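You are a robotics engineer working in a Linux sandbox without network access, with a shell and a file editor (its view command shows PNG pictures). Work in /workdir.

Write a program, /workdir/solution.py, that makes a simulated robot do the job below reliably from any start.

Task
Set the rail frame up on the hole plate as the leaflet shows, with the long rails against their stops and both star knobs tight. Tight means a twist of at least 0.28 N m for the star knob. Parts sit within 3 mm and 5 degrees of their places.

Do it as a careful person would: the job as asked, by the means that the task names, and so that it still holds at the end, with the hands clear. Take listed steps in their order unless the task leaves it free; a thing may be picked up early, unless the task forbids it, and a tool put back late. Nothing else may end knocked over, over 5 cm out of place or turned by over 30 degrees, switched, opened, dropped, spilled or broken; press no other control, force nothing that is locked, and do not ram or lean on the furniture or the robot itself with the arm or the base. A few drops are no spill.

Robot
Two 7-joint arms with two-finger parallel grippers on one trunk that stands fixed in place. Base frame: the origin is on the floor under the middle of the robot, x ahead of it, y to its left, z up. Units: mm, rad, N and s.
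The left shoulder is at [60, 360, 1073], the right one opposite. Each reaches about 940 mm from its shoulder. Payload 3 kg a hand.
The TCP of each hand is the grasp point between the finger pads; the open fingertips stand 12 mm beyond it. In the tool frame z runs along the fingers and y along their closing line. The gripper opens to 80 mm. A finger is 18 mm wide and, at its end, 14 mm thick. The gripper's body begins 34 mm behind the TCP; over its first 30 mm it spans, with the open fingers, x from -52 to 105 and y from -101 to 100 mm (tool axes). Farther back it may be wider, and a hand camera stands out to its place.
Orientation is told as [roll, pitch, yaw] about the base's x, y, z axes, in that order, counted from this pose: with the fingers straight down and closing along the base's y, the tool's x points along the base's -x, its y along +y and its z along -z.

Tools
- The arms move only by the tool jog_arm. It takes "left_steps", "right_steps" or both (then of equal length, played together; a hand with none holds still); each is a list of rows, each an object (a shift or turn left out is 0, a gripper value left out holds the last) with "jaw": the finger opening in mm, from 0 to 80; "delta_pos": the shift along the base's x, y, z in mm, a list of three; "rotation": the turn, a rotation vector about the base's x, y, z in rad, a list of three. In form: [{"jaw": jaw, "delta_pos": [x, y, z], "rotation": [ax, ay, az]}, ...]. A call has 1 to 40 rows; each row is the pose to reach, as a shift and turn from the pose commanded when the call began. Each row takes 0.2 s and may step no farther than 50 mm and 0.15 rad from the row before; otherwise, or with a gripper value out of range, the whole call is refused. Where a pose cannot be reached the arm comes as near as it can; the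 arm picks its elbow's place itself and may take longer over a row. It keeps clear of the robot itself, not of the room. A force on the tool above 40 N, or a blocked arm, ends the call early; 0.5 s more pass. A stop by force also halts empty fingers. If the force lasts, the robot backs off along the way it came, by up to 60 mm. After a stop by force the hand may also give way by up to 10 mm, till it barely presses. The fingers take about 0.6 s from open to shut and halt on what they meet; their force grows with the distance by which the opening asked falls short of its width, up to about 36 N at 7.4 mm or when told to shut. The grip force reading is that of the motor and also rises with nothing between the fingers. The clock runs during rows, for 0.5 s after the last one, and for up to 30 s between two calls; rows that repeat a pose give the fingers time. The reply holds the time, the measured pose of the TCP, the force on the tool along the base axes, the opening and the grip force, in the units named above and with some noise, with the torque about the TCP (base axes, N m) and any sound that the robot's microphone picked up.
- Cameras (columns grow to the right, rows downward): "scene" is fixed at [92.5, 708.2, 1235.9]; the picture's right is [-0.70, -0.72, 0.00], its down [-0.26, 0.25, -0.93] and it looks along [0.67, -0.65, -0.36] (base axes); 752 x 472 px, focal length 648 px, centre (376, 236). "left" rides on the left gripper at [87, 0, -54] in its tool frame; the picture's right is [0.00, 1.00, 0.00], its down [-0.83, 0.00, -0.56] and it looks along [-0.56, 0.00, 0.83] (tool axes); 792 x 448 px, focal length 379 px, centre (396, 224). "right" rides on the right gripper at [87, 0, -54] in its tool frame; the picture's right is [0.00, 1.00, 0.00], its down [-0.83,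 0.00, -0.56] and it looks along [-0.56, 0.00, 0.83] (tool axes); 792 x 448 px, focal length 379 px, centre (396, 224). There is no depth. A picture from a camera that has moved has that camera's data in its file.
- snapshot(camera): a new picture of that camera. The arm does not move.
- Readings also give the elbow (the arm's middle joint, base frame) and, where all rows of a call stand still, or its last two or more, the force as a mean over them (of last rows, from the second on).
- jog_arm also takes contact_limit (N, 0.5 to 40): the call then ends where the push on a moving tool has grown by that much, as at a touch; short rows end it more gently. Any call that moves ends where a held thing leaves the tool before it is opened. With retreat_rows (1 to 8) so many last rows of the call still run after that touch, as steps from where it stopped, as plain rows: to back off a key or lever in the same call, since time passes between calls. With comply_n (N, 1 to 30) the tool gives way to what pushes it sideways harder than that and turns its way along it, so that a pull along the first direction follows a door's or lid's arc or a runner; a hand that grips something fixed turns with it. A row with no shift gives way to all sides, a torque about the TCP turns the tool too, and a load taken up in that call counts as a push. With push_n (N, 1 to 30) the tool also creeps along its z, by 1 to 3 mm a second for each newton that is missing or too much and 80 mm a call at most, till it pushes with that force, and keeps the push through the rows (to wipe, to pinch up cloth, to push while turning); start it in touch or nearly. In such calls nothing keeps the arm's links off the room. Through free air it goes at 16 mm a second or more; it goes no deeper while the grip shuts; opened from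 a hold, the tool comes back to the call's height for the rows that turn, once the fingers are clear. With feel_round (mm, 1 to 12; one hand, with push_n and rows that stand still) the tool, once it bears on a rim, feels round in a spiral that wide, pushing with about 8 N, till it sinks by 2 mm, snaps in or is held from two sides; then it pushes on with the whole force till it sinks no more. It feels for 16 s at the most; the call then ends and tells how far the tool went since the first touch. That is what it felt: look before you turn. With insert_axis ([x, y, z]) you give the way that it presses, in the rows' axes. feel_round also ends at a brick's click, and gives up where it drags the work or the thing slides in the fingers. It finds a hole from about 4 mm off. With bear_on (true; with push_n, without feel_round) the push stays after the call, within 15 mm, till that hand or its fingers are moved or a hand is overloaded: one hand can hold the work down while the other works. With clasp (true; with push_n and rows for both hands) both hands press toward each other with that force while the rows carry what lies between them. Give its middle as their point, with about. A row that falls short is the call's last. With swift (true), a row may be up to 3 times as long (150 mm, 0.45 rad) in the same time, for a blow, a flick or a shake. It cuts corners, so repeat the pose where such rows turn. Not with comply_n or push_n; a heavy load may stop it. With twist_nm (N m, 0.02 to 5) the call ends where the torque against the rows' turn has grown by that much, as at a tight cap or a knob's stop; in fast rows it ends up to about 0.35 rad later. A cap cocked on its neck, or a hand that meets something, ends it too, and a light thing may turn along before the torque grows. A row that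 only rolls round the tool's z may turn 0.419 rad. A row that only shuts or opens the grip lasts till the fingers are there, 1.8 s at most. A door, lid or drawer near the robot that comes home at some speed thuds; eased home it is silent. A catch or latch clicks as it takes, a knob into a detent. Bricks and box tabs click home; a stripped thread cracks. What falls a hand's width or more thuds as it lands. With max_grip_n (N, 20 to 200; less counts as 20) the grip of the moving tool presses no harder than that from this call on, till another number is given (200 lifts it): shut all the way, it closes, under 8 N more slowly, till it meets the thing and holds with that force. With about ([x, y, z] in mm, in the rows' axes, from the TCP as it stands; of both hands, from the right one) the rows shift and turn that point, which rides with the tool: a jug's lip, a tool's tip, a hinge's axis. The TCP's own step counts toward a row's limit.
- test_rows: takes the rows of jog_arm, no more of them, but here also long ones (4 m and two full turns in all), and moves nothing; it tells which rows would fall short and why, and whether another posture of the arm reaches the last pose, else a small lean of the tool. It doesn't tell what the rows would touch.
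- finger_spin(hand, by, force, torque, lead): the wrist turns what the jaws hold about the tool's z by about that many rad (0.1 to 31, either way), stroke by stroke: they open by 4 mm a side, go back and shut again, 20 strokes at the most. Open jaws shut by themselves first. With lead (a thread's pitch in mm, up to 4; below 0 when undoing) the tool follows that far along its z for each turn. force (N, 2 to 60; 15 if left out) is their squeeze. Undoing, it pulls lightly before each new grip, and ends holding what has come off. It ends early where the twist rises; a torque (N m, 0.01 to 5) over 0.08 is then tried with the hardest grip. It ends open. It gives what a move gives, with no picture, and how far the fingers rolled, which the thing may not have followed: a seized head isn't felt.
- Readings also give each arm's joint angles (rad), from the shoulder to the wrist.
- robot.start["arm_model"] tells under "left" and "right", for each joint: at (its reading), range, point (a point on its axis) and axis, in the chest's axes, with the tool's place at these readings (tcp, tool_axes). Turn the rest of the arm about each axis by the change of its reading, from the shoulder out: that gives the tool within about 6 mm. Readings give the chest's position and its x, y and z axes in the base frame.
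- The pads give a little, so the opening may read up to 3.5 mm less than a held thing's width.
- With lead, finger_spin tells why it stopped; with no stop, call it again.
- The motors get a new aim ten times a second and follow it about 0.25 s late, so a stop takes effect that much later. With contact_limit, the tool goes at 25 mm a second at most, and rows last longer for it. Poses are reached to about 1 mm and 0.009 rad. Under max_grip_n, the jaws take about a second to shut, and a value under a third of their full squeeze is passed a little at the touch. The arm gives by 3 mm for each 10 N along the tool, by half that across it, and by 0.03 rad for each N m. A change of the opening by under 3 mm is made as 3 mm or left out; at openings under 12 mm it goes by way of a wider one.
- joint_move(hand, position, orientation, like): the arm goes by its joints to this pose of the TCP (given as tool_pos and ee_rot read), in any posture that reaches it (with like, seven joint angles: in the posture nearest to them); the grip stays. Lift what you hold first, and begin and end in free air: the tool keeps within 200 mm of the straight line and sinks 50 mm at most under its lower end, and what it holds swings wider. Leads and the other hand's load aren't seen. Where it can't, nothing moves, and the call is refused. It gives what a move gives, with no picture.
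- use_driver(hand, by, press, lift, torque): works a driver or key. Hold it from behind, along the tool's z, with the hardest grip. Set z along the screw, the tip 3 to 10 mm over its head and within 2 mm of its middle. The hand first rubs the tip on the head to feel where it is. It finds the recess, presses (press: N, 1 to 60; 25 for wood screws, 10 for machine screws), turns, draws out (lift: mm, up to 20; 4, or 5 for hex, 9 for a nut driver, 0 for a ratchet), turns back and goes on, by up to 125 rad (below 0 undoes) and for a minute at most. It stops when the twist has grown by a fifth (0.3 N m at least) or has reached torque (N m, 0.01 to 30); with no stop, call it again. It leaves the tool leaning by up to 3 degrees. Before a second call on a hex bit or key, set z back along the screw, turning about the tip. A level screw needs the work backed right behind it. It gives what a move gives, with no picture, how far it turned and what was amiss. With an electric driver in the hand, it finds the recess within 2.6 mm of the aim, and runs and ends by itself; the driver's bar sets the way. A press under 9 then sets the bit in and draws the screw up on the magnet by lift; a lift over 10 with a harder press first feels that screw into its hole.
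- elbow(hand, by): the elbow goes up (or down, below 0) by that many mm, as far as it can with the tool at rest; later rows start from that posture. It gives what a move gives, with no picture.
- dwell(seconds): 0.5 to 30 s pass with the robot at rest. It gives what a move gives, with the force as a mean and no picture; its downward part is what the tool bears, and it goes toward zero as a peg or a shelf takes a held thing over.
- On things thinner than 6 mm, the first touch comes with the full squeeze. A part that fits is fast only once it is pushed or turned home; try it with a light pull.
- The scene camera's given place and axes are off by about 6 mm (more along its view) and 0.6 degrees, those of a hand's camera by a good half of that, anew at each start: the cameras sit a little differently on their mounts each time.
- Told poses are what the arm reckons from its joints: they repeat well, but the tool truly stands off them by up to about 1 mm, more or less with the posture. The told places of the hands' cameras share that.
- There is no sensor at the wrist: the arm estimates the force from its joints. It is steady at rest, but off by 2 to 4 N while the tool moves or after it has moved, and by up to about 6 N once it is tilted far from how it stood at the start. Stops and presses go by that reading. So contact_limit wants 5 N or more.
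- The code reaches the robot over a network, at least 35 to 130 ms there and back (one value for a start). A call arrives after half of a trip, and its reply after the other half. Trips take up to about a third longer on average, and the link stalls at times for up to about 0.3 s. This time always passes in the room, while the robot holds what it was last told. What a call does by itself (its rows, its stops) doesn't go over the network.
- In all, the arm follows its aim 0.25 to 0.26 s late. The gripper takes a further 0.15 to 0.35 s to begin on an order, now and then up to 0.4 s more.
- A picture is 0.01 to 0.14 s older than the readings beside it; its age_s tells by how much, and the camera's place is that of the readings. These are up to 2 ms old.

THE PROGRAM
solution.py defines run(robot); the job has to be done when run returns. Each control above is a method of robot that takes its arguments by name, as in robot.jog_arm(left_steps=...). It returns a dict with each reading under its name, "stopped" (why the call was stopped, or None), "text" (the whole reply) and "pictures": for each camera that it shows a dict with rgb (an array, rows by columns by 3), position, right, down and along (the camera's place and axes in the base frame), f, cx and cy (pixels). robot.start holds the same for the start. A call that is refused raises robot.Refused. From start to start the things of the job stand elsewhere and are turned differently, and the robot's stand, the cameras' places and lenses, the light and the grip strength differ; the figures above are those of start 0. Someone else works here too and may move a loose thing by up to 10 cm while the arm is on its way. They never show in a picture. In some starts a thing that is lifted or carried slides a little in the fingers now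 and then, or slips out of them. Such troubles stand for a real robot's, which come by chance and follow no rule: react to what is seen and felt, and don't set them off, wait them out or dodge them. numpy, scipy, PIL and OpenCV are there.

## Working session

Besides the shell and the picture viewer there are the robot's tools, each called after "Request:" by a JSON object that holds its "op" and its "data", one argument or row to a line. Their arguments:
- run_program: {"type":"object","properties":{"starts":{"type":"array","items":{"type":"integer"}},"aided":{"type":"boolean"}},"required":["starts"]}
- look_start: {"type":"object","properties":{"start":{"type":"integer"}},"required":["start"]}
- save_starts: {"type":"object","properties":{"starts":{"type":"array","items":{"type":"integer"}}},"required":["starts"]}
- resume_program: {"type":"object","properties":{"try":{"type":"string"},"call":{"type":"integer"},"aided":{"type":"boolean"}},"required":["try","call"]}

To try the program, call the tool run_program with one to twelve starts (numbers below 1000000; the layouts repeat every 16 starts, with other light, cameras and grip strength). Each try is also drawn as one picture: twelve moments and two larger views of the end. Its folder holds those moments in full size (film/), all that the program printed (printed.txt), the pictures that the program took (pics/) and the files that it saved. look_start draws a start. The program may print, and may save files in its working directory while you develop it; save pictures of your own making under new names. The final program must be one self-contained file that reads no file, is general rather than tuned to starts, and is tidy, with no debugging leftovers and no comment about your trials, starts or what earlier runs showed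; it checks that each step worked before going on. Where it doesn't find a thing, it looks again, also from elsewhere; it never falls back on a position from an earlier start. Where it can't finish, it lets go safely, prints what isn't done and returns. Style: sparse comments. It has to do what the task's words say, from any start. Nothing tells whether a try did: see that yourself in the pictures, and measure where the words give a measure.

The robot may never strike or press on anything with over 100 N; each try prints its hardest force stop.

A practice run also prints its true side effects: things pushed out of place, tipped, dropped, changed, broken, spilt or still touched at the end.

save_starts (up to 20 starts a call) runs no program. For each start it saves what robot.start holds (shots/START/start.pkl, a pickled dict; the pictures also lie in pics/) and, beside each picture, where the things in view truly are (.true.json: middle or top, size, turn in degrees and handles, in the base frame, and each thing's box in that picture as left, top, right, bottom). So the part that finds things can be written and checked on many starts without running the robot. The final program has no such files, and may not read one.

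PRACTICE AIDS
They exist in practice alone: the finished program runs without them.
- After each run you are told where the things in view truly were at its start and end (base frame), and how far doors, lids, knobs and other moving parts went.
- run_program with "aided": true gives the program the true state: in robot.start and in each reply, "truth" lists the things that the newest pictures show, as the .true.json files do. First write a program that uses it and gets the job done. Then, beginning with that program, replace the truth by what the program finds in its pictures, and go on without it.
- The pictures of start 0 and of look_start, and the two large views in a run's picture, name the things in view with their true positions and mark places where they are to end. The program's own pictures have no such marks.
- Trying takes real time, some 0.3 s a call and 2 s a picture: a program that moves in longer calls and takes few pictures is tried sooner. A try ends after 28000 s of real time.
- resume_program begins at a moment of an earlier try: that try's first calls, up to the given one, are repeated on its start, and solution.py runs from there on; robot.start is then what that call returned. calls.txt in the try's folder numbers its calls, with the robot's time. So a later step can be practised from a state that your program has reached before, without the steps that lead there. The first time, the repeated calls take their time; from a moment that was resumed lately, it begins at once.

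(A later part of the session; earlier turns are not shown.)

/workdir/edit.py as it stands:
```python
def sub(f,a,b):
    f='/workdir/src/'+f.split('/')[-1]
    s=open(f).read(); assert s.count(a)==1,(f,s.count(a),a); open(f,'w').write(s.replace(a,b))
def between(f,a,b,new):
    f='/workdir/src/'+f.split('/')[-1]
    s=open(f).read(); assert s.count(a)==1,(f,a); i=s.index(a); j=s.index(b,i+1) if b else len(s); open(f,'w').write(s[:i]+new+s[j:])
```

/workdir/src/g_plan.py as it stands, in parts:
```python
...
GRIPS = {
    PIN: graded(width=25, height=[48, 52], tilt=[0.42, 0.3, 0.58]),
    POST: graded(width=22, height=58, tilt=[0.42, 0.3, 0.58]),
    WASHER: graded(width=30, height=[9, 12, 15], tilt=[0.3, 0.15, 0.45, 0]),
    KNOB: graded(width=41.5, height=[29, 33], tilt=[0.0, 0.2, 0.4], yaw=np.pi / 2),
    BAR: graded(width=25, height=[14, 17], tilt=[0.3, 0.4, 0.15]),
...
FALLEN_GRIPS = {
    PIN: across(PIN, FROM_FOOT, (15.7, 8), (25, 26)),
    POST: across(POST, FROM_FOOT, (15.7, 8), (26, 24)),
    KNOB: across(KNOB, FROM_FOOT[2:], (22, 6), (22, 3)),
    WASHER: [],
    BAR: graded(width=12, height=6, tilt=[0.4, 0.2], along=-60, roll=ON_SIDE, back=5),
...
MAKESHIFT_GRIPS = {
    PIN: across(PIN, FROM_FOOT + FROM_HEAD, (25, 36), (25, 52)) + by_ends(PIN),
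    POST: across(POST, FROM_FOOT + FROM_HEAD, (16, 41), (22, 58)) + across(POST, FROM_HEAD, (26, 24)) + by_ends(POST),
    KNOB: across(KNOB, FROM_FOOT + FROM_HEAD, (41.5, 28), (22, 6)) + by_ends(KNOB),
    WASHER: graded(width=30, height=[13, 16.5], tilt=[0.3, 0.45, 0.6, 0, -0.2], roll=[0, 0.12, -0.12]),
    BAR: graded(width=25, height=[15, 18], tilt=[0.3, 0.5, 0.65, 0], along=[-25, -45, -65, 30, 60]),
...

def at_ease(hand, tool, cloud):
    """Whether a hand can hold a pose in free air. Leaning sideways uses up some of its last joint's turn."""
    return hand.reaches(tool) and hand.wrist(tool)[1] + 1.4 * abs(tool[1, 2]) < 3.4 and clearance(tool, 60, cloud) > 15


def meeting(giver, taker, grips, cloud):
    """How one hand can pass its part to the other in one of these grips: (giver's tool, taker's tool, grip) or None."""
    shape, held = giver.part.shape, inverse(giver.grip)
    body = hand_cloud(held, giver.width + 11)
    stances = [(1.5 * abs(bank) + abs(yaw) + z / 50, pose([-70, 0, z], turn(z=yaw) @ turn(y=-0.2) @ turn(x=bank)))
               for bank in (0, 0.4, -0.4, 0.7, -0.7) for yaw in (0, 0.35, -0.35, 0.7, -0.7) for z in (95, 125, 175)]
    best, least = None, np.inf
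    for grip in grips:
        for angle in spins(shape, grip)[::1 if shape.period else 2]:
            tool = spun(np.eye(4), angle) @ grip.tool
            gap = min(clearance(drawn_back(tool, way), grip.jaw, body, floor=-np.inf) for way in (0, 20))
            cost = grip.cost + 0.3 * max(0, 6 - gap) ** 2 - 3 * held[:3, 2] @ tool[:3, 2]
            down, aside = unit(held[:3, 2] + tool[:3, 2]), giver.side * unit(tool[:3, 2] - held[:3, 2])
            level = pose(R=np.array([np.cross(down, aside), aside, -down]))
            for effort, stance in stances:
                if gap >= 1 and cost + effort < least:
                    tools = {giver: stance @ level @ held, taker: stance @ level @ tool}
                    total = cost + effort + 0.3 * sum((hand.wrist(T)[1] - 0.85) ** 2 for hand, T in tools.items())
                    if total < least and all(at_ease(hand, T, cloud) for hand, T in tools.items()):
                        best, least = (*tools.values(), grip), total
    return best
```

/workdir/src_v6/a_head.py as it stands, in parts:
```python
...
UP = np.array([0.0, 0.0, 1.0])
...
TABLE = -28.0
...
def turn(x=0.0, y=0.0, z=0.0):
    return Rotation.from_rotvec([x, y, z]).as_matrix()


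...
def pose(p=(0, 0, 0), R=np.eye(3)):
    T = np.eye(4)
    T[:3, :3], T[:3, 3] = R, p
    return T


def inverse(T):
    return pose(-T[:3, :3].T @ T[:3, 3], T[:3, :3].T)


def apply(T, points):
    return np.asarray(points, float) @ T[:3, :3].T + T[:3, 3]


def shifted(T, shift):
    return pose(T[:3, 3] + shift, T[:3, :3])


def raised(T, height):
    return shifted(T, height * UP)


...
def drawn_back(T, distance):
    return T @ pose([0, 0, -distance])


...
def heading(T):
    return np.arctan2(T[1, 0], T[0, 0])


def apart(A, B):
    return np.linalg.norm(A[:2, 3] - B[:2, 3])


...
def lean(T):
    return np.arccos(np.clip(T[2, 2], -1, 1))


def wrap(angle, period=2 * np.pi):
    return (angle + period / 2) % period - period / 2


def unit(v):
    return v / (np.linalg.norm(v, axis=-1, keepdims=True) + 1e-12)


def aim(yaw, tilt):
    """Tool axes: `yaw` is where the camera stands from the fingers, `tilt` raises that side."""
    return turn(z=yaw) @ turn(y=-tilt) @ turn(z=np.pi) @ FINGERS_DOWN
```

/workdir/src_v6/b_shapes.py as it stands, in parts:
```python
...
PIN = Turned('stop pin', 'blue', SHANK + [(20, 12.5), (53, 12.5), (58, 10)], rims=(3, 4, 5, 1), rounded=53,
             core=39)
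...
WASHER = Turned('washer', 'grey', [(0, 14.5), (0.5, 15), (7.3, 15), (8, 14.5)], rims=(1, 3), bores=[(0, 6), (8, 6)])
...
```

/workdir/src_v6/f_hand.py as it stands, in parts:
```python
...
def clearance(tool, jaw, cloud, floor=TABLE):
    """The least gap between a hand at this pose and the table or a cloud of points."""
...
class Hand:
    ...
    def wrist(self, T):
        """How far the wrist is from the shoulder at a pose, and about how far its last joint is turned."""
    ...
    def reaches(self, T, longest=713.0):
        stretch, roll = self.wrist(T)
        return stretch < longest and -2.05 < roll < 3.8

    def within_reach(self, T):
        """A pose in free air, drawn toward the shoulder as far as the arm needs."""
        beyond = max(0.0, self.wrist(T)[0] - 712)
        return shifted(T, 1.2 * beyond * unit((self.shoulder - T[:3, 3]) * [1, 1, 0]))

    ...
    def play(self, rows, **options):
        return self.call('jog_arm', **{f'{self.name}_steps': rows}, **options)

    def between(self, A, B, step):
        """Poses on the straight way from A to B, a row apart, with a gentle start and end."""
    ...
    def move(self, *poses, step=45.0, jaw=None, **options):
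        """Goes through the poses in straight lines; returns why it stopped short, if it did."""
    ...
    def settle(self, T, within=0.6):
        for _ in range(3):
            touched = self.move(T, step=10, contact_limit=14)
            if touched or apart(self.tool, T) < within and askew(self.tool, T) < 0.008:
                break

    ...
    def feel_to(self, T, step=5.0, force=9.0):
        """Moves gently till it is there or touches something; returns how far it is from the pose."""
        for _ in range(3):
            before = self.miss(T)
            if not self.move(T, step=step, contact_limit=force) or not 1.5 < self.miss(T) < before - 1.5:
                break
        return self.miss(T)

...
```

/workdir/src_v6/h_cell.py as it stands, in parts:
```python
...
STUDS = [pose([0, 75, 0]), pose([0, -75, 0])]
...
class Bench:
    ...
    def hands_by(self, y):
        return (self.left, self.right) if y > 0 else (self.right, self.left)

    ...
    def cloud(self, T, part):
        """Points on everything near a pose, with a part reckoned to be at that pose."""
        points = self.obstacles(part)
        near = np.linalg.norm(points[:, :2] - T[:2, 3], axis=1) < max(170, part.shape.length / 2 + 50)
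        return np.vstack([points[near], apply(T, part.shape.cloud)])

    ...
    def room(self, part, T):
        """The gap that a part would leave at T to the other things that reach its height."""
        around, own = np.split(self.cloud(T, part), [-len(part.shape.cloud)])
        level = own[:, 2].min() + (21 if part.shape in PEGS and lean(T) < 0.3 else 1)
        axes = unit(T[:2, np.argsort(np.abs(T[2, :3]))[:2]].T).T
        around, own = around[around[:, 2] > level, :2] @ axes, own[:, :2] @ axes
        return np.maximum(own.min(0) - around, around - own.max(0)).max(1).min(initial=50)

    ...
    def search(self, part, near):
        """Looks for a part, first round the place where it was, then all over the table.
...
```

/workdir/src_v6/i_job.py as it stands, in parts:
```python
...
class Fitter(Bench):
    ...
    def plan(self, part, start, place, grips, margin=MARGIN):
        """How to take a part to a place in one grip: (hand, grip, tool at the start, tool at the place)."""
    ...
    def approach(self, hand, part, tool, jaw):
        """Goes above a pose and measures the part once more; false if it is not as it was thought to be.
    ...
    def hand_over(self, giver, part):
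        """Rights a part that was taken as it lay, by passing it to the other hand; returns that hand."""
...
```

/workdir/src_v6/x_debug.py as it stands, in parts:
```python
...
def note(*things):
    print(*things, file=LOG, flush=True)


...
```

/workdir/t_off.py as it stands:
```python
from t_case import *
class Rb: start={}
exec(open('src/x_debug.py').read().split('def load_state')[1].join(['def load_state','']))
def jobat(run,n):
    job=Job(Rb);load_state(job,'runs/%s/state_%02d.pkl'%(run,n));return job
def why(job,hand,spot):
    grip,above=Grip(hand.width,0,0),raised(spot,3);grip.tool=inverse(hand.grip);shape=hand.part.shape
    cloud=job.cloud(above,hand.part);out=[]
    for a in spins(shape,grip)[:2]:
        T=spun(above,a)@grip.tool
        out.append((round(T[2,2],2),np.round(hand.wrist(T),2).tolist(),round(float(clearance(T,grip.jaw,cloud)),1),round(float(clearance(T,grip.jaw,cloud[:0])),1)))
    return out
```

```bash
cd /workdir && python - <<'E'
from edit import *
between('g_plan.py','def at_ease(','def meeting(','')
sub('g_plan.py','all(at_ease(hand, T, cloud) for hand, T in tools.items()):','all(hand.at_ease(T) and clearance(T, 60, cloud) > 15\n                                             for hand, T in tools.items()):')
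sub('f_hand.py','''    def within_reach(self, T):''','''    def at_ease(self, T):
        """Whether a pose that leans far sideways leaves the wrist well bent and its last joint off its ends."""
        droop = np.tan(0.048 * np.sqrt(max(720 - self.wrist(T)[0], 0)))
        x, y, z = unit(unit(drawn_back(T, 207)[:3, 3] - self.shoulder) - droop * UP) @ T[:3, :3]
        return self.reaches(T) and z < 0.8 and abs(wrap(self.side * np.arctan2(y, -x) - 0.8)) < 2.55

    def within_reach(self, T):''')
E
python t_ik.py | awk '/clamp bar/{p=1} p||/none/||/^[a-z]/'; python t_ik.py | awk '{print}' | grep '^  ' | python -c "
import sys,re
b=[]
for l in sys.stdin:
    v=[[float(x) for x in g.split()] for g in re.findall(r'\[([^\]]*)\]',l)]
    if v: b+= [v[1],v[3]]
import numpy as np;b=np.array(b);print(b.min(0),b.max(0))"
```

```text
stop pin 46
earth post 46
star knob 40
clamp bar 4
   l [683.83  -0.04] [683.96   0.01   1.19] | [517.52  -2.04] [528.35  -1.39   0.91] [ 0.06 -0.24 -0.97] [ 0.65  0.76 -0.03] 162 0.3
   r [540.78   2.94] [540.81   2.96   0.71] | [600.33   0.07] [610.11   0.53   1.34] [ 0.2   0.14 -0.97] [ 0.01 -1.   -0.03] 140 0.1
   l [560.65   2.88] [560.66   2.9    0.74] | [590.79   0.07] [601.28   0.54   1.39] [ 0.2  -0.14 -0.97] [ 0.01  1.   -0.03] 140 0.1
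   r [666.4    0.01] [666.6    0.07   1.14] | [535.64  -2.  ] [544.85  -1.37   0.86] [ 0.06  0.24 -0.97] [ 0.65 -0.76 -0.03] 162 0.3
   l [632.32  -0.12] [639.68   0.28   1.1 ] | [582.17   3.  ] [584.11   3.2    0.78] [ 0.07 -0.94 -0.34] [ 0.18  0.4  -0.9 ] 182 0.2
   r [542.24   2.94] [542.24   2.94   0.71] | [599.82   0.25] [609.74   0.71   1.31] [ 0.2   0.11 -0.97] [ 0.01 -1.   -0.05] 129 0.1
   l [562.41   2.89] [562.41   2.88   0.74] | [590.     0.25] [600.63   0.72   1.36] [ 0.2  -0.11 -0.97] [ 0.01  1.   -0.05] 129 0.1
   r [693.57   0.01] [695.51   0.21   1.54] | [584.13   2.55] [584.65   2.66   0.64] [-0.26  0.9  -0.34] [ 0.31 -0.32 -0.9 ] 182 0.2
short rail 4
   l [635.26   0.11] [642.24   0.49   1.37] | [589.24   3.12] [589.3    3.15   0.82] [ 0.   -1.   -0.01] [ 0.2   0.16 -0.97] 136 0.3
   r [569.29   2.59] [569.35   2.55   0.76] | [683.18   0.01] [686.23   0.26   1.7 ] [ 0.24  0.08 -0.97] [-0.34 -0.94 -0.01] 144 0.3
   l [590.5    2.54] [590.58   2.5    0.8 ] | [676.51   0.02] [680.11   0.29   1.75] [ 0.24 -0.08 -0.97] [-0.34  0.94 -0.01] 144 0.3
   r [626.95   0.11] [634.56   0.51   1.42] | [607.98   3.07] [608.01   3.09   0.85] [ 0.    1.   -0.01] [ 0.2  -0.16 -0.97] 136 0.4
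   l [636.82   0.08] [643.72   0.46   1.34] | [591.59   2.97] [591.61   2.98   0.83] [ 0.01 -1.   -0.03] [ 0.2   0.14 -0.97] 135 0.4
   r [572.09   2.6 ] [572.2    2.55   0.78] | [680.58   0.15] [683.83   0.41   1.68] [ 0.23  0.06 -0.97] [-0.34 -0.94 -0.03] 138 0.3
   l [593.49   2.55] [593.6    2.5    0.83] | [673.85   0.16] [677.66   0.44   1.73] [ 0.23 -0.06 -0.97] [-0.34  0.94 -0.03] 138 0.3
   r [607.87  -0.08] [617.27   0.37   1.14] | [584.95   3.08] [587.29   3.3    0.71] [ 0.06  0.94 -0.32] [ 0.18 -0.42 -0.89] 141 0.3
long rail 4
   l [629.94   0.07] [634.77   0.39   0.82] | [543.62   0.37] [555.78   0.89   0.71] [ 0.15 -0.68 -0.72] [ 0.15  0.68 -0.72] 150 0.3
   r [556.27   2.4 ] [556.44   2.34   0.78] | [671.96   0.04] [675.9    0.32   1.67] [ 0.23  0.05 -0.97] [-0.33 -0.94 -0.05] 147 0.3
   l [578.87   2.35] [579.05   2.29   0.83] | [665.09   0.04] [669.59   0.35   1.72] [ 0.23 -0.05 -0.97] [-0.33  0.94 -0.05] 147 0.3
   r [616.46   0.11] [622.08   0.46   0.84] | [557.79   0.32] [569.17   0.83   0.68] [ 0.15  0.68 -0.72] [ 0.15 -0.68 -0.72] 150 0.3
   l [638.54   0.09] [643.1    0.41   0.83] | [540.57   0.18] [553.23   0.71   0.72] [ 0.14 -0.69 -0.71] [ 0.14  0.69 -0.71] 142 0.4
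   r [558.31   2.4 ] [558.55   2.33   0.78] | [670.18   0.23] [674.24   0.52   1.65] [ 0.22  0.03 -0.97] [-0.33 -0.94 -0.06] 133 0.3
   l [581.11   2.35] [581.33   2.28   0.83] | [663.26   0.24] [667.88   0.55   1.7 ] [ 0.22 -0.03 -0.97] [-0.33  0.94 -0.06] 133 0.3
   r [624.77   0.13] [630.16   0.48   0.85] | [554.72   0.13] [566.63   0.65   0.68] [ 0.14  0.69 -0.71] [ 0.14 -0.69 -0.71] 142 0.4
[528.35  -1.39   0.55] [695.51   3.3    1.75]
```

```bash
cd /workdir && grep -n 'no way to grip\|FAILED\|^STEP\|^DROP' runs/024_start246/log.txt | cut -c1-120 | head -50; grep -n 'no way to grip\|FAILED\|^STEP\|^DROP' runs/024_start247/log.txt | cut -c1-120 | head -16;  grep -n 'no way to grip\|FAILED\|^DROP' runs/024_start249/log.txt | cut -c1-120 | head -16
```

```text
1:STEP finding the parts 0
49:STEP stop pin 1 62
68:STEP stop pin 2 104
91:STEP stop pin 3 132
112:STEP stop pin 4 156
132:STEP stop pin 5 179
141:DROP stop pin [ 37.77 243.28  71.6 ]
174:STEP stop pin 6 222
214:STEP earth post 290
225:DROP earth post [ 85.8  229.45  97.3 ]
277:STEP left short rail 398
297:STEP right short rail 424
306:DROP short rail [  47.01 -268.92   67.74]
361:STEP far long rail 494
396:STEP near long rail 548
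405:DROP long rail [-102.76   45.42   90.3 ]
440:STEP long rails against their stops 622
474:STEP left clamp bar 690
493:STEP right clamp bar 717
502:DROP clamp bar [  1.66 -85.32  99.05]
550:STEP left washer 799
559:DROP washer [-22.16 -39.39  90.28]
631:SETBACK there is no way to grip the washer
1033:FAILED the washer was not found
1037:STEP right washer 1817
1059:STEP long rails still against their stops 1849
1067:STEP left star knob 1853
1115:STEP right star knob 2087
1124:DROP star knob [-80.97 266.87  46.99]
1208:STEP the last check 2378
1:STEP finding the parts 0
49:STEP stop pin 1 64
57:DROP stop pin [-36.32 242.67  96.63]
80:SETBACK there is no way to grip the stop pin
98:SETBACK there is no way to grip the stop pin
116:SETBACK there is no way to grip the stop pin
134:SETBACK there is no way to grip the stop pin
185:SETBACK there is no way to grip the stop pin
186:FAILED it failed six times
190:STEP stop pin 2 190
210:STEP stop pin 3 222
233:STEP stop pin 4 249
256:STEP stop pin 5 274
276:STEP stop pin 6 297
315:STEP earth post 364
326:DROP earth post [-95.66 -15.67  71.66]
77:DROP stop pin [-114.85  164.12   61.36]
228:DROP earth post [-11.56 160.46 109.06]
292:DROP short rail [  63.51 -250.76   75.4 ]
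467:DROP clamp bar [  64.45 -369.92   34.79]
533:DROP washer [-14.04 -20.28  90.35]
1394:SETBACK there is no way to grip the washer
1547:FAILED the washer was not found
1591:DROP star knob [-71.4  416.26  42.58]
```

```bash
cd /workdir && sed -n 556,640p runs/024_start246/log.txt | grep -v '^     o' | cut -c1-190; sed -n 56,82p runs/024_start247/log.txt | cut -c1-190; grep -n 'dwell' runs/024_start246/calls.txt | tail -12;  grep -n 'dwell' runs/024_start247/calls.txt | head -4
```

```text
  810.0 r jog 2  [ -93.77 -403.02   -8.52] F [-1.9, 0.5, 2.4] jaw 29.0 36.2  
  811.5 r jog 5  [ -94.47 -404.02   17.48] F [0.8, -0.1, -1.9] jaw 29.0 36.1  
  816.3 r jog 21  [-22.16 -39.39  90.28] F [0.4, -0.1, -1.2] jaw 28.4 36.0  
DROP washer [-22.16 -39.39  90.28]
  817.6 r jog 2  [-22.36 -39.59  90.18] F [0.2, 0.0, -0.7] jaw 38.3 0.1  
   TRUTH thrust washer [ -71. -353.  -14.] -112.0 tilt 0
   TRUTH thrust washer [-21. -40.   4.] -102.0 tilt 0
SETBACK DROP washer
  821.2 r jog 2  [-22.46 -39.49 134.88] F [-0.4, 0.5, -0.1] jaw 38.3 0.1  
  822.7 r jog 5  [-52.06 -39.92 189.38] F [1.3, 0.7, -1.2] jaw 79.9 0.2  
  824.7 r jog 3  [-50.8  -99.77 135.52] F [-0.3, 0.4, -1.0] jaw 79.9 0.1  
  826.3 r jog 5  [-51.53  21.47 135.49] F [0.9, 0.3, -1.8] jaw 79.9 0.0  
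examine washer [-20.9  -39.28   2.2 ] -> [-21.41 -39.23   0.71] axis [0. 0. 1.] [np.float64(0.72), np.float64(0.36)] [True, True, True] False True
  844.1 r jog 17  [-21.05 -39.14  58.81] F [-1.2, 0.3, 0.3] jaw 40.9 0.0  
refind washer [-21.12 -39.55   0.7 ] [ 0.29 -0.32 -0.01] 0.58 True
  846.0 r jog 4 {'contact_limit': 14} [-20.78 -39.08  45.23] F [1.3, 0.4, 2.0] jaw 40.9 0.1 stopped in row 4 (right hand): the force on the tool changed by as much as was asked; the commande
     TEXT right joints allow a turn about the tool's z of: [3.491, -2.618] | stopped in row 4 (right hand): the force on the tool changed by as much as was asked; the commanded pose now lies
  847.1 r jog 7 {'contact_limit': 9.0} [-20.87 -38.78  45.23] F [0.7, 0.1, 3.2] jaw 40.9 0.2 stopped in row 3 (right hand): the force on the tool changed by as much as was asked; the command
     TEXT right joints allow a turn about the tool's z of: [3.491, -2.618] | stopped in row 3 (right hand): the force on the tool changed by as much as was asked; the commanded pose now lies
  848.0 r jog 2  [-21.08 -39.18  58.33] F [-2.7, 1.0, -1.0] jaw 40.9 0.1  
  849.2 r jog 3  [-20.88 -40.28 135.33] F [-0.5, 1.2, 0.1] jaw 40.9 0.0  
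  852.7 r jog 15  [-50.18 -39.01 190.03] F [0.0, 0.9, -2.3] jaw 79.9 0.1  
  854.6 r jog 3  [-51.29 -99.56 134.45] F [1.3, 1.1, -1.5] jaw 79.9 0.0  
  856.3 r jog 5  [-50.55  20.93 135.73] F [1.0, -0.8, -1.1] jaw 79.9 0.0  
examine washer [-20.79 -39.41   2.24] -> [-21.25 -39.3    0.53] axis [0. 0. 1.] [np.float64(0.72), np.float64(0.35)] [True, True, True] False True
  875.4 r jog 24  [-21.55 -39.74  59.06] F [-0.5, 0.7, -1.6] jaw 40.9 0.0  
refind washer [-21.34 -39.49   0.54] [-0.08 -0.19  0.01] 0.58 True
  877.1 r jog 4 {'contact_limit': 14} [-20.92 -39.76  43.58] F [-1.5, 0.5, 1.5] jaw 40.9 0.1 stopped in row 4 (right hand): the force on the tool changed by as much as was asked; the command
     TEXT right joints allow a turn about the tool's z of: [3.142, -3.142] | stopped in row 4 (right hand): the force on the tool changed by as much as was asked; the commanded pose now lies
  878.2 r jog 7 {'contact_limit': 9.0} [-21.02 -39.86  43.48] F [-0.2, -1.0, -1.0] jaw 40.9 0.0 stopped in row 3 (right hand): the force on the tool changed by as much as was asked; the comm
     TEXT right joints allow a turn about the tool's z of: [3.142, -3.142] | stopped in row 3 (right hand): the force on the tool changed by as much as was asked; the commanded pose now lies
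  879.2 r jog 2  [-21.12 -39.66  58.58] F [-0.4, 0.6, -1.5] jaw 40.9 0.0  
  880.3 r jog 3  [-20.72 -39.06 135.08] F [-2.3, -0.3, -1.5] jaw 40.9 0.0  
  885.2 r jog 22  [-51.92 -40.28 189.98] F [0.7, 1.9, -1.3] jaw 79.9 0.1  
  887.2 r jog 3  [-50.97 -98.37 134.82] F [0.1, 0.9, 1.0] jaw 79.9 0.0  
  888.8 r jog 5  [-51.1   20.5  134.69] F [0.7, -0.1, -1.0] jaw 79.9 0.1  
examine washer [-20.97 -39.15   2.32] -> [-21.28 -39.07   0.89] axis [0. 0. 1.] [np.float64(0.74), np.float64(0.37)] [True, True, True] False True
  906.9 r jog 18  [-20.85 -38.95  60.05] F [-2.8, -0.4, 0.4] jaw 40.9 0.0  
refind washer [-20.15 -37.95   1.03] [1.13 1.12 0.14] 0.36 True
  908.4 r jog 4 {'contact_limit': 14} [-20.03 -38.84  53.68] F [-1.3, -0.4, 1.5] jaw 40.9 0.1 stopped in row 3 (right hand): the force on the tool changed by as much as was asked; the comman
     TEXT right joints allow a turn about the tool's z of: [5.76, -0.175] | stopped in row 3 (right hand): the force on the tool changed by as much as was asked; the commanded pose now lies 
  909.5 r jog 9 {'contact_limit': 9.0} [-19.73 -38.74  53.78] F [-1.1, -0.8, -0.1] jaw 40.9 0.0 stopped in row 3 (right hand): the force on the tool changed by as much as was asked; the comm
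     TEXT right joints allow a turn about the tool's z of: [5.76, -0.175] | stopped in row 3 (right hand): the force on the tool changed by as much as was asked; the commanded pose now lies 
  910.4 r jog 2  [-20.82 -38.04  59.08] F [-0.5, 2.0, -1.0] jaw 40.9 0.1  
  911.5 r jog 3  [-21.02 -37.84 135.18] F [-1.3, 1.0, -1.1] jaw 40.9 0.1  
  915.3 r jog 16  [-49.62 -37.77 189.68] F [-1.5, 0.9, -1.5] jaw 79.9 0.1  
  917.4 r jog 3  [-51.44 -99.35 134.89] F [0.2, 0.8, -1.2] jaw 79.9 0.0  
  919.2 r jog 5  [-51.37  20.83 135.42] F [-0.2, -0.6, -1.3] jaw 79.9 0.0  
examine washer [-21.14 -39.28   2.27] -> [-21.4  -39.25   0.51] axis [0. 0. 1.] [np.float64(0.72), np.float64(0.32)] [True, True, True] False True
  922.0 r jog 3  [-80.4   -0.38 189.71] F [-0.7, -2.4, -2.5] jaw 79.9 0.0  
  924.4 r jog 5  [-50.73 -99.7  135.6 ] F [1.3, 1.4, -0.6] jaw 79.9 0.1  
  926.0 r jog 5  [-50.98  20.73 134.31] F [-1.4, -0.7, -0.8] jaw 79.9 0.0  
examine washer [-20.96 -39.81   0.74] -> [-21.12 -39.93   0.6 ] axis [-0.    0.11  0.99] [np.float64(0.73), np.float64(0.31)] [True, True, True] False True
  929.2 r jog 5  [ 39.81  -0.09 190.41] F [1.4, 0.5, -1.3] jaw 79.9 0.0  
  932.0 r jog 7  [ -80.17 -149.71  189.57] F [0.3, 1.7, -1.4] jaw 79.9 0.2  
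refind washer [ -71.28 -352.3   -17.92] [0.47 0.75 0.01] 0.48 True
  934.3 r jog 5  [  39.62 -150.22  189.87] F [-0.6, 0.2, -0.2] jaw 79.9 0.1  
  937.5 r jog 9  [-199.38    0.05  189.87] F [0.8, -0.6, -1.6] jaw 79.9 0.1  
SETBACK there is no way to grip the washer
  951.8 r jog 6  [-50.91 -40.18 190.74] F [-0.6, -0.8, -0.3] jaw 79.9 0.0  
  953.8 r jog 3  [-50.58 -99.44 134.74] F [-0.2, 1.1, -2.3] jaw 79.9 0.0  
  955.4 r jog 5  [-50.74  21.26 134.46] F [-0.4, -0.5, -0.7] jaw 79.9 0.0  
examine washer [-20.83 -39.31   2.3 ] -> [-21.27 -39.13   0.95] axis [0. 0. 1.] [np.float64(0.71), np.float64(0.33)] [True, True, True] False True
  958.1 r jog 3  [-80.76  -0.01 190.15] F [-0.1, 0.6, -0.5] jaw 79.9 0.1  
  960.7 r jog 5  [ -50.71 -100.    135.1 ] F [-0.3, 0.9, -1.5] jaw 79.9 0.1  
  97.0 l jog 8  [-36.32 242.67  96.63] F [2.1, 2.4, -4.2] jaw 24.4 28.9  
DROP stop pin [-36.32 242.67  96.63]
  98.5 l jog 2  [-36.32 242.77  96.73] F [2.0, 1.8, -1.4] jaw 33.3 0.1  
   TRUTH stop pin [ 13. 238. -16.] -107.0 tilt 90
SETBACK DROP stop pin
  102.1 l jog 2  [-36.62 241.97 134.93] F [1.0, -1.5, -2.6] jaw 33.3 0.1  
  103.8 l jog 3  [-66.32 243.46 189.83] F [1.5, 1.2, -3.0] jaw 79.9 0.0  
refind stop pin [-59.84 316.24 -22.12] [ 0.06  0.27 -0.06] 0.67 True
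refind stop pin [-48.39 267.34 -22.16] [ 0.03  0.01 -0.05] 0.54 True
     o001_refind_stop
refind stop pin [  0.23 278.73 -22.1 ] [-0.08  0.   -0.06] 0.53 True
     o002_refind_stop
refind stop pin [-11.17 327.6  -22.19] [ 0.01  0.18 -0.11] 0.73 True
refind stop pin [-97.23 255.97 -22.16] [-0.14  0.11 -0.09] 0.76 True
refind earth post [ 48.91 290.19 -22.05] [-0.18 -0.12 -0.08] 0.59 True
refind star knob [-76.78 423.42 -28.18] [ 0.02  0.19 -0.12] 0.68 True
refind star knob [ 31.21 435.4  -28.23] [ 0.01  0.24 -0.12] 0.71 True
refind pin rack [-29.93 297.28 -27.9 ] [-0.33 -0.22  0.02] 0.88 True
  105.9 l jog 5  [ -8.98 174.62 134.75] F [1.8, -0.9, -3.3] jaw 79.9 0.0  
  107.6 l jog 5  [ -9.51 295.84 135.96] F [1.7, -0.8, -2.5] jaw 79.9 0.1  
examine stop pin [ 20.92 235.28 -39.  ] -> [-15.17 246.8  -14.78] axis [ 0.95 -0.3  -0.03] [np.float64(0.31), np.float64(0.72)] [True, True, True] False True
     o003_examine_stop
     o004_examine_stop
     o005_examine_stop
SETBACK there is no way to grip the stop pin
  115.4 l jog 3  [-44.65 245.67 190.01] F [1.7, -0.7, -4.6] jaw 79.9 0.1  
refind stop pin [-59.95 316.44 -22.21] [-0.1   0.2  -0.09] 0.69 True
388:388 691.3 s dwell
403:403 718.1 s dwell
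413:413 738.0 s dwell
450:450 800.2 s dwell
460:460 820.2 s dwell
858:858 1818.0 s dwell
876:876 1850.5 s dwell
880:880 1854.2 s dwell
914:914 2087.7 s dwell
924:924 2106.3 s dwell
986:986 2378.5 s dwell
995:995 2408.2 s dwell
46:46 85.7 s dwell
55:55 101.0 s dwell
102:102 190.8 s dwell
118:118 223.4 s dwell
```

```bash
cd /workdir && sed -n 530,1400p runs/024_start249/log.txt | grep -v '^     o\|^  [0-9]\|^refind [a-v]' | cut -c1-190 | head -70
```

```text
DROP washer [-14.04 -20.28  90.35]
   TRUTH thrust washer [-17.  38.   4.] -44.0 tilt 0
   TRUTH thrust washer [ -64. -446.  -14.] -86.0 tilt 0
SETBACK DROP washer
examine washer [-16.91  38.81  -0.56] -> [-16.51  38.33  -0.03] axis [ 0. -0.  1.] [np.float64(0.73), np.float64(0.29)] [True, True, True] False True
refind washer [-17.56  38.81  -0.02] [-1.05  0.48  0.  ] 0.25 False
examine washer [-16.41  38.37  -0.  ] -> [-16.41  38.42   0.64] axis [ 0. -0.  1.] [np.float64(0.78), np.float64(0.3)] [True, True, True] False True
refind washer [-16.7   39.02   0.63] [-0.29  0.59 -0.01] 0.25 False
     TEXT left joints allow a turn about the tool's z of: [2.443, -3.665] | stopped in row 3 (left hand): the force on the tool changed by as much as was asked; the commanded pose now lies o
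examine washer [-16.44  38.6   -0.48] -> [-16.46  38.42   0.1 ] axis [ 0. -0.  1.] [np.float64(0.73), np.float64(0.31)] [True, True, True] False True
refind washer [-16.33  38.54   0.12] [0.13 0.11 0.01] 0.6 True
     TEXT left joints allow a turn about the tool's z of: [2.967, -3.142] | stopped in row 3 (left hand): the force on the tool changed by as much as was asked; the commanded pose now lies o
examine washer [-16.42  38.43   0.22] -> [-16.42  38.41   0.64] axis [ 0. -0.  1.] [np.float64(0.74), np.float64(0.31)] [True, True, True] False True
examine washer [-25.06  38.69  30.17] -> [-38.83  38.84  15.  ] axis [ 0.97  0.24 -0.  ] [np.float64(0.23), np.float64(0.26)] [True, True, True] False True
examine washer [-4.79 35.65 28.44] -> [-19.18  43.   -12.88] axis [-0.72  0.69 -0.  ] [np.float64(0.28), np.float64(0.29)] [True, True, True] True True
examine washer [189.72 141.55  29.46] -> [194.66 146.47  25.55] axis [-0.3  -0.19  0.94] [np.float64(0.34), np.float64(0.34)] [True, True, True] True True
examine washer [178.03 -49.16  30.99] -> [182.39 -52.82  24.06] axis [-0.19  0.09  0.98] [np.float64(0.3), np.float64(0.3)] [True, True, True] False True
examine washer [-67.35 397.71  -1.06] -> [-71.37 414.61 -19.83] axis [ 0. -0.  1.] [np.float64(0.34), np.float64(0.22)] [True, True, True] True True
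examine washer [-55.63 398.22   0.49] -> [-64.96 413.56 -12.19] axis [ 0.2  -0.23  0.95] [np.float64(0.31), np.float64(0.3)] [True, True, True] True True
refind washer [-16.42  38.41   0.64] [0. 0. 0.] 0.0 False
examine washer [-16.53  38.5   -0.27] -> [-16.6   38.42   0.14] axis [ 0. -0.  1.] [np.float64(0.78), np.float64(0.31)] [True, True, True] False True
examine washer [-25.28  38.84  30.79] -> [-39.08  38.92  15.02] axis [ 0.97  0.26 -0.  ] [np.float64(0.24), np.float64(0.28)] [True, True, True] False True
examine washer [-4.59 35.52 28.01] -> [-23.54  41.45 -12.95] axis [-0.98  0.2   0.  ] [np.float64(0.27), np.float64(0.28)] [True, True, True] True True
examine washer [178.69  73.48  29.67] -> [188.59  80.52  15.08] axis [ 0.95  0.33 -0.  ] [np.float64(0.29), np.float64(0.32)] [True, True, True] True True
examine washer [183.63 101.3   29.36] -> [192.47 110.17  15.24] axis [-0.97  0.25  0.  ] [np.float64(0.29), np.float64(0.34)] [True, True, True] True True
examine washer [-77.7  406.4   -0.01] -> [-74.68 418.34 -14.71] axis [0.01 0.13 0.99] [np.float64(0.42), np.float64(0.28)] [True, True, True] True True
examine washer [-15.98  18.39  28.86] -> [-18.36  43.94 -12.75] axis [ 0.46  0.89 -0.  ] [np.float64(0.31), np.float64(0.32)] [True, True, True] True True
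refind washer [-16.6   38.42   0.14] [0. 0. 0.] 0.0 False
     TEXT left joints allow a turn about the tool's z of: [2.618, -3.665] | stopped in row 3 (left hand): the force on the tool changed by as much as was asked; the commanded pose now lies o
examine washer [-16.39  38.31  -0.34] -> [-16.42  38.25   0.53] axis [ 0. -0.  1.] [np.float64(0.79), np.float64(0.3)] [True, True, True] False True
examine washer [-16.19  38.3   31.23] -> [-16.43  38.3    0.38] axis [ 0. -0.  1.] [np.float64(0.75), np.float64(0.28)] [True, True, True] False True
examine washer [189.06 141.55  29.96] -> [194.44 152.48  15.18] axis [-0.83  0.56  0.  ] [np.float64(0.32), np.float64(0.32)] [True, True, True] True True
examine washer [178.79  73.65  29.51] -> [188.56  80.01  15.13] axis [0.95 0.33 0.  ] [np.float64(0.28), np.float64(0.33)] [True, True, True] True True
examine washer [178.26 -49.01  30.83] -> [182.74 -55.97  14.77] axis [0.98 0.2  0.  ] [np.float64(0.29), np.float64(0.31)] [True, True, True] False True
examine washer [-16.62  18.99  28.18] -> [-17.22  31.65   9.32] axis [0.02 0.09 1.  ] [np.float64(0.33), np.float64(0.32)] [True, True, True] False False
refind washer [ -64.05 -445.36  -17.99] [-0.75 -0.37  0.  ] 0.61 True
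examine washer [-3.62 18.87 29.46] -> [-21.27  46.93 -12.27] axis [-0.46  0.89  0.  ] [np.float64(0.24), np.float64(0.33)] [True, True, True] True True
refind washer [-16.42  38.25   0.53] [0. 0. 0.] 0.0 False
examine washer [-16.39  38.63  -0.21] -> [-16.49  38.56   0.49] axis [ 0. -0.  1.] [np.float64(0.76), np.float64(0.31)] [True, True, True] False True
examine washer [-25.32  39.03  30.72] -> [-23.84  36.57 -13.07] axis [-0.9   0.44 -0.  ] [np.float64(0.24), np.float64(0.25)] [True, True, True] True True
examine washer [-4.58 35.69 28.52] -> [-6.03 37.65 24.38] axis [-0.19 -0.19  0.96] [np.float64(0.29), np.float64(0.28)] [True, True, True] False True
examine washer [189.55 141.62  29.32] -> [189.24 150.13  15.31] axis [0.94 0.35 0.  ] [np.float64(0.31), np.float64(0.32)] [True, True, True] True True
examine washer [178.87  73.95  28.87] -> [184.66  81.77  14.61] axis [-0.66  0.76 -0.  ] [np.float64(0.28), np.float64(0.32)] [True, True, True] False True
examine washer [-67.33 396.77  -0.67] -> [-68.61 408.   -12.87] axis [-0.25  0.97 -0.  ] [np.float64(0.19), np.float64(0.21)] [True, True, True] True True
examine washer [-16.15  19.67  28.49] -> [-18.82  44.22 -12.85] axis [ 0.47  0.89 -0.  ] [np.float64(0.29), np.float64(0.33)] [True, True, True] True True
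refind washer [ -63.84 -445.46  -18.  ] [ 0.2  -0.09 -0.01] 0.6 True
examine washer [-3.56 18.13 29.48] -> [-23.6   49.92 -12.71] axis [-0.05  1.   -0.  ] [np.float64(0.24), np.float64(0.35)] [True, True, False] True True
examine washer [187.43 -59.25  30.31] -> [187.17 -57.55  34.05] axis [-0.17 -0.69  0.7 ] [np.float64(0.32), np.float64(0.26)] [True, True, False] False True
refind washer [ -63.59 -445.07  -18.02] [ 0.25  0.39 -0.02] 0.73 True
examine washer [   1.48 -214.72  -19.06] -> [   2.18 -216.7   -23.44] axis [-0.06  0.43  0.9 ] [np.float64(0.33), np.float64(0.31)] [True, True, True] False True
examine washer [   0.56 -217.55   -0.11] -> [   3.59 -210.76  -12.99] axis [ 1.    0.07 -0.  ] [np.float64(0.3), np.float64(0.32)] [True, True, True] False True
refind washer [ -63.63 -445.35  -18.02] [-0.04 -0.28  0.  ] 0.75 True
examine washer [-53.66 437.32 -17.88] -> [-64.32 436.92 -29.72] axis [0.17 0.09 0.98] [np.float64(0.33), np.float64(0.28)] [True, True, True] True True
refind washer [-16.49  38.56   0.49] [0. 0. 0.] 0.0 False
     TEXT left joints allow a turn about the tool's z of: [2.618, -3.491] | stopped in row 3 (left hand): the force on the tool changed by as much as was asked; the commanded pose now lies o
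examine washer [-16.44  38.76  -0.1 ] -> [-16.42  38.67   0.12] axis [ 0. -0.  1.] [np.float64(0.76), np.float64(0.3)] [True, True, True] False True
examine washer [-32.51  42.9   30.09] -> [-35.12  41.74  22.85] axis [0.17 0.11 0.98] [np.float64(0.28), np.float64(0.27)] [True, True, True] False True
examine washer [-15.97  39.18  -2.6 ] -> [-16.35  38.38   0.37] axis [ 0. -0.  1.] [np.float64(0.75), np.float64(0.25)] [True, True, True] False True
examine washer [-4.55 35.57 28.52] -> [-22.15  41.45 -12.93] axis [-0.92  0.4  -0.  ] [np.float64(0.28), np.float64(0.29)] [True, True, True] True True
examine washer [178.8   73.57  29.57] -> [184.98  81.67  14.59] axis [-0.65  0.76  0.  ] [np.float64(0.28), np.float64(0.32)] [True, True, True] False True
examine washer [169.72  75.48  29.2 ] -> [171.62  76.35  14.77] axis [0.76 0.65 0.  ] [np.float64(0.3), np.float64(0.35)] [True, True, True] False True
examine washer [-55.68 398.94  -0.05] -> [-57.87 410.85 -12.66] axis [-0.89  0.45  0.  ] [np.float64(0.26), np.float64(0.28)] [True, True, True] False True
examine washer [-78.04 405.83   0.41] -> [-75.19 418.39 -15.08] axis [0.01 0.15 0.99] [np.float64(0.43), np.float64(0.24)] [True, True, True] True True
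examine washer [-18.38  19.37  29.28] -> [-18.56  44.   -12.95] axis [ 0.46  0.89 -0.  ] [np.float64(0.3), np.float64(0.32)] [True, True, True] True True
refind washer [ -63.97 -445.6   -18.02] [-0.34 -0.26  0.  ] 0.58 True
examine washer [-3.98 19.78 28.86] -> [-23.89  50.11 -12.78] axis [-0.06  1.   -0.  ] [np.float64(0.31), np.float64(0.35)] [True, True, False] True True
examine washer [178.62  56.83  30.1 ] -> [185.92  93.2  -12.88] axis [ 1.   -0.09 -0.  ] [np.float64(0.21), np.float64(0.35)] [True, True, False] True True
refind washer [ -63.57 -445.11  -18.04] [ 0.41  0.49 -0.03] 0.73 True
examine washer [   0.99 -211.27  -26.23] -> [  -1.4  -212.88  -34.63] axis [-0.04  0.36  0.93] [np.float64(0.32), np.float64(0.3)] [True, True, True] True True
examine washer [  -0.05 -211.83  -25.7 ] -> [  -2.44 -211.06  -30.41] axis [0.12 0.1  0.99] [np.float64(0.39), np.float64(0.34)] [True, True, True] False True
```

```bash
cd /workdir && python - <<'E'
from edit import *
between('i_job.py','    def hooks(self, part):','    def hand_over(self','''    def hooks(self, part, on_top):
        """Ways to draw a part aside with an edge of the shut fingertips, set behind it or pressed on top of it.

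        Each is a hand, its pose and the shift; the shortest come first.
        """
        shape, T = part.shape, part.pose
        around, own = np.split(self.cloud(T, part), [-len(shape.cloud)])
        middle, top = apply(T, shape.height / 2 * UP), own[:, 2].max()
        level = top if on_top else top - 3.5 if isinstance(shape, Block) or shape is WASHER else middle[2]
        turns = np.pi / 6 * np.array([3, -3, 0, 6, 2, -2, 4, -4, 1, -1, 5, -5])
        for way, angle in itertools.product((20, 32, 45, 70), heading(T) + turns):
            back = turn(z=angle)[:, 0]
            shift = -way * back
            if (middle + shift)[0] < -205 or min(self.room(part, shifted(T, k * shift)) - 2 * k for k in (0.5, 1)) < -1:
                continue
            for hand, tilt, flip in itertools.product(self.hands_by(T[1, 3]), (0.35, 0.1, 0.6, -0.25), (1, -1)):
                gap = 0 if on_top else ((own - middle) @ back + np.tan(max(tilt, 0)) * (own[:, 2] - level)).max() + 1.3
                edge = pose([*(middle + gap * back)[:2], level], aim(angle + np.pi * (flip < 0), flip * tilt))
                tool = edge @ pose([9 * flip * np.sign(tilt) ** on_top, 0, -12])
                stations = [shifted(tool, k * shift + 4 * UP * (not on_top)) for k in (0, 0.5, 1)]
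                if all(hand.reaches(P) and clearance(P, 0, around, TABLE + 4) > 0 for P in stations):
                    yield hand, tool, shift, on_top
                    break

    def nudge(self, part, suits):
        """Draws a part out to where it suits a grip, or tips a washer off its edge; false if there is no way to."""
        before, hooks = part.pose, [*self.hooks(part, on_top=False), *self.hooks(part, on_top=True)]
        if not hooks:
            return False
        if part.shape is WASHER and lean(before) > 1.2:
            hand, tool, shift, on_top = max(hooks, key=lambda hook: abs(unit(hook[2]) @ before[:3, 2]).round(1))
        else:
            toward_robot = min(hooks, key=lambda hook: hook[2][0])
            hand, tool, shift, on_top = next((hook for hook in hooks if suits(shifted(before, hook[2]))), toward_robot)
        note('nudge', part.shape.name, shift, tool[:3, 2], on_top)  #D
        if self.approach(hand, part, tool, jaw=0):
            tool = part.pose @ inverse(before) @ tool
            hand.settle(raised(tool, 10 + 10 * isinstance(part.shape, Turned)))
            hand.feel_to(tool, step=2, force=6)
            if on_top:
                hand.play([{}] * 3, push_n=7)
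                hand.move(shifted(hand.tool, shift), step=3, push_n=7)
            else:
                hand.feel_to(shifted(hand.tool, shift), step=4, force=12)
            hand.move(raised(hand.tool, 30), step=10)
            self.search(part, shifted(before, shift))
        return True

''')
E
cat > t_drag.py <<'E'
from t_off import *
def case(run,n,shape,T,near=None):
    job=jobat(run,n)
    parts=[p for p in job.parts if p.shape is shape and p.place is None]
    part=min(parts,key=lambda p:apart(p.pose,pose(near)));part.pose=T
    return job,part
def lying(p,axis):
    z=unit(np.array(axis,float));y=unit(np.cross(UP,z));return pose(p,np.array([np.cross(y,z),y,z]).T)
for run,n,shape,T,near,place in [('024_start246',14,WASHER,pose([-21.3,-39.3,0.5]),[-93,-403,0],raised(STUDS[0],42)),('024_start249',14,WASHER,pose([-16.4,38.4,0.3]),[-93,-390,0],raised(STUDS[0],42)),
      ('024_start247',0,PIN,lying([-15.2,246.8,-14.8],[0.95,-0.3,-0.03]),[-108,304,0],pose([100,125,-20]))]:
    job,part=case(run,n,shape,T,near)
    usual=[g for g in GRIPS[shape] if g.square]
    suits=lambda T: job.plan(part,T,place,usual) or lean(T)>0.6 and job.plan(part,T,T,FALLEN_GRIPS[shape])
    anyg=lambda T: job.plan(part,T,T,GRIPS[shape]+FALLEN_GRIPS[shape]+MAKESHIFT_GRIPS[shape])
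    print(run,job.room(part,T))
    for top in (False,True):
        t=time.time();H=list(job.hooks(part,top));print(top,len(H),round(time.time()-t,1))
        for h,tool,shift,_ in H: print('   ',h.name,shift,tool[:3,2],bool(suits(shifted(T,shift))),bool(anyg(shifted(T,shift))))
E
python t_drag.py
```

```text
024_start246 0.7065819893260752
False 0 0.2
True 2 0.3
    right [-0. 20.  0.] [-0.    0.25 -0.97] False True
    right [-0. 32.  0.] [-0.    0.25 -0.97] False True
024_start249 1.6221174125811189
False 0 0.3
True 2 0.3
    left [ -0. -20.  -0.] [-0.   -0.25 -0.97] False True
    right [ -0. -32.  -0.] [ 0.    0.34 -0.94] False True
024_start247 -2.783218031573682
False 0 0.1
True 2 0.1
    left [19.07 -6.02 -0.  ] [ 0.24 -0.07 -0.97] False False
    left [ 13.51 -14.75  -0.  ] [-0.07  0.07 -1.  ] False False
```

```bash
cd /workdir && cat t_mc.py; cat t_drops.py | head -30; nproc
```

```text
from t_plan3 import *
import copy
LEAF={}
for f in sorted(glob.glob('runs/01[39]_*/state_00.pkl')): LEAF[int(f[14:17])%16]=pickle.load(open(f,'rb'))['leaflet']
TODO=[(PIN,pose([*xy,-20]),0) for xy in PIN_HOLES]+[(POST,pose([0,-175,-20]),0)]+[(SHORT_RAIL,s,0) for s in STUDS]+[(LONG_RAIL,rail_at(75.9,8,0.067),1),(LONG_RAIL,rail_at(-68.1,147.5),0)]+[(BAR,raised(s,30),0) for s in STUDS]+[(WASHER,raised(s,42),0) for s in STUDS]+[(KNOB,raised(s,63),0) for s in STUDS]
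def staged(st,k):
    job=mk(st);job.leaflet=LEAF[st]
    for i,(shape,place,axis) in enumerate(TODO):
        c=[p for p in job.parts if p.shape is shape and p.place is None]
        if not c:
            if i==k: return None
            continue
        part=min(c,key=lambda p:p.pose[axis,3])
        if i==k: return job,part,place
        part.pose=part.place=rail_at(67.5,162.5) if axis else raised(place,-13) if shape is KNOB else place
def ground(job,part):
    g=np.full((700,700),TABLE,np.float32)
    for o in job.known(but=part):
        c=apply(o.pose,o.shape.cloud)
        m=np.zeros((700,700),np.uint8);cv2.fillConvexPoly(m,cv2.convexHull((c[:,1::-1]/2+350).astype(np.int32)),1)
        g=np.where(m>0,np.maximum(g,c[:,2].max()),g)
    return g
def drop(job,part,place,rng,g,fallen):
    shape=part.shape
    for _ in range(3000):
        s=rng.random()**3
        xy=part.pose[:2,3]*(1-s)+s*place[:2,3]+rng.normal(size=2)*32
        rest=(shape.on_side() if rng.random()<0.5 or shape is not KNOB else pose(R=turn(y=np.pi))) if fallen else np.eye(4)
        pitch=rng.uniform(-.9,.9) if rng.random()<0.8 else 0
        T=pose([*xy,0],turn(z=rng.uniform(0,6.28) if isinstance(shape,Turned) else heading(part.pose)+rng.normal()*0.25)@turn(y=pitch))@pose(R=rest[:3,:3])@pose(-shape.height/2*UP)
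        c=apply(T,shape.cloud);gap=c[:,2]-g[tuple(np.clip(c[:,:2]/2+350,0,699).astype(int).T)]
        T=raised(T,-gap.min());touch=c[gap<gap.min()+(1.2 if pitch else 2.0)]
        if c[:,0].min()<-240 or c[:,2].mean()-gap.min()>(30 if shape is not WASHER else 50): continue
        if np.min(np.linalg.norm(job.leaflet[::28,None,:2]-c[:,:2],axis=2))<7 or (c[:,0].max()>job.leaflet[::28,0].mean() and abs(xy[1])<230): continue
        hull=cv2.convexHull(touch[:,:2].astype(np.float32))
        if cv2.pointPolygonTest(hull,(float(xy[0]),float(xy[1])),True)>(-3 if isinstance(shape,Turned) else 1) and (pitch==0 or abs(pitch)>0.2): return T
class Done(Exception): pass
def attempt(job,part,place):
    log=[]
    def lift(part,plan):
        hand,grip,take,put=plan
        log.append(grip); hand.part,hand.grip,hand.width=part,inverse(take)@part.pose,grip.width; return True
    def set_down(hand,spot,put): hand.part.pose=spot; hand.part=None; log.append('relay')
    def hand_over(giver,part):
        m=meeting(giver,job.other(giver),job.cloud(pose([-70,0,TABLE]),part))
        raise Done('over%d'%m[0][2,3] if m else 'NOMEET')
    def grab(T,jaw=None): raise Done('nudge')
    job.lift,job.set_down,job.hand_over=lift,set_down,hand_over
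    for h in (job.left,job.right): h.park=lambda:0; h.travel=grab
    try: job.fetch(part,place,upright=part.shape is KNOB); r='direct'
    except Done as e: r=str(e)
    except Setback as e: r='NONE'
    return ('relay+' if 'relay' in log else '')+r
if __name__=='__main__':
    from collections import Counter
    kind,n,fallen=sys.argv[1],int(sys.argv[2]),int(sys.argv[3]);rng=np.random.default_rng(1);C=Counter();t0=time.time();bad=[]
    ks=[i for i,t in enumerate(TODO) if t[0].name.startswith(kind)]
    while sum(C.values())<n:
        st=int(rng.choice(list(LEAF)));k=int(rng.choice(ks));S=staged(st,k)
        if not S: continue
        job,part,place=S;T=drop(job,part,place,rng,ground(job,part),fallen)
        if T is None: continue
        part.pose=T;r=attempt(job,part,place);C[re.sub(r'\d','',r)]+=1
        if 'NO' in r or 'nudge' in r: print(st,k,r,apply(T,part.shape.height/2*UP).round(),T[:3,2].round(2),flush=True);bad.append((st,k,T))
    print(kind,fallen,dict(C),round(time.time()-t0));pickle.dump(bad,open('tmp/bad_%s%d.pkl'%(kind,fallen),'wb'))
import sys,re,glob
for d in sorted(glob.glob('runs/%s_*'%sys.argv[1])):
    L=open(d+'/log.txt').read().split('\n')
    steps=[i for i,l in enumerate(L) if l.startswith('STEP')]+[len(L)]
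    for a,b in zip(steps,steps[1:]):
        blk=L[a:b]
        if not any(l.startswith('DROP') or 'slipped' in l for l in blk): continue
        if len(sys.argv)>2 and sys.argv[2] not in L[a]: continue
        ex=[l for l in blk if l.startswith('examine')]
        good=[l for l in ex if float(re.search(r'\] ([\d.]+) \[np',l)[1])>0.35 and l.endswith('False')]
        f=lambda s:re.sub(r' +',' ',re.sub(r'(\d)\.\d*(?=[ \]])',r'\1',s))
        g=re.search(r'-> (\[.*?\]) axis (\[.*?\]) ([\d.]+)',good[0]) if good else None
        print(d[-3:],L[a][5:22].rsplit(' ',1)[0],'FAIL' if any(l.startswith('FAILED') for l in blk) else 'ok','nex',len(ex),'sb',sum(l.startswith('SETBACK') for l in blk),
          f(' '.join(l[l.index('['):] for l in blk if l.startswith('DROP'))),(f(g[1]),g[2],g[3]) if g else None)
2
```

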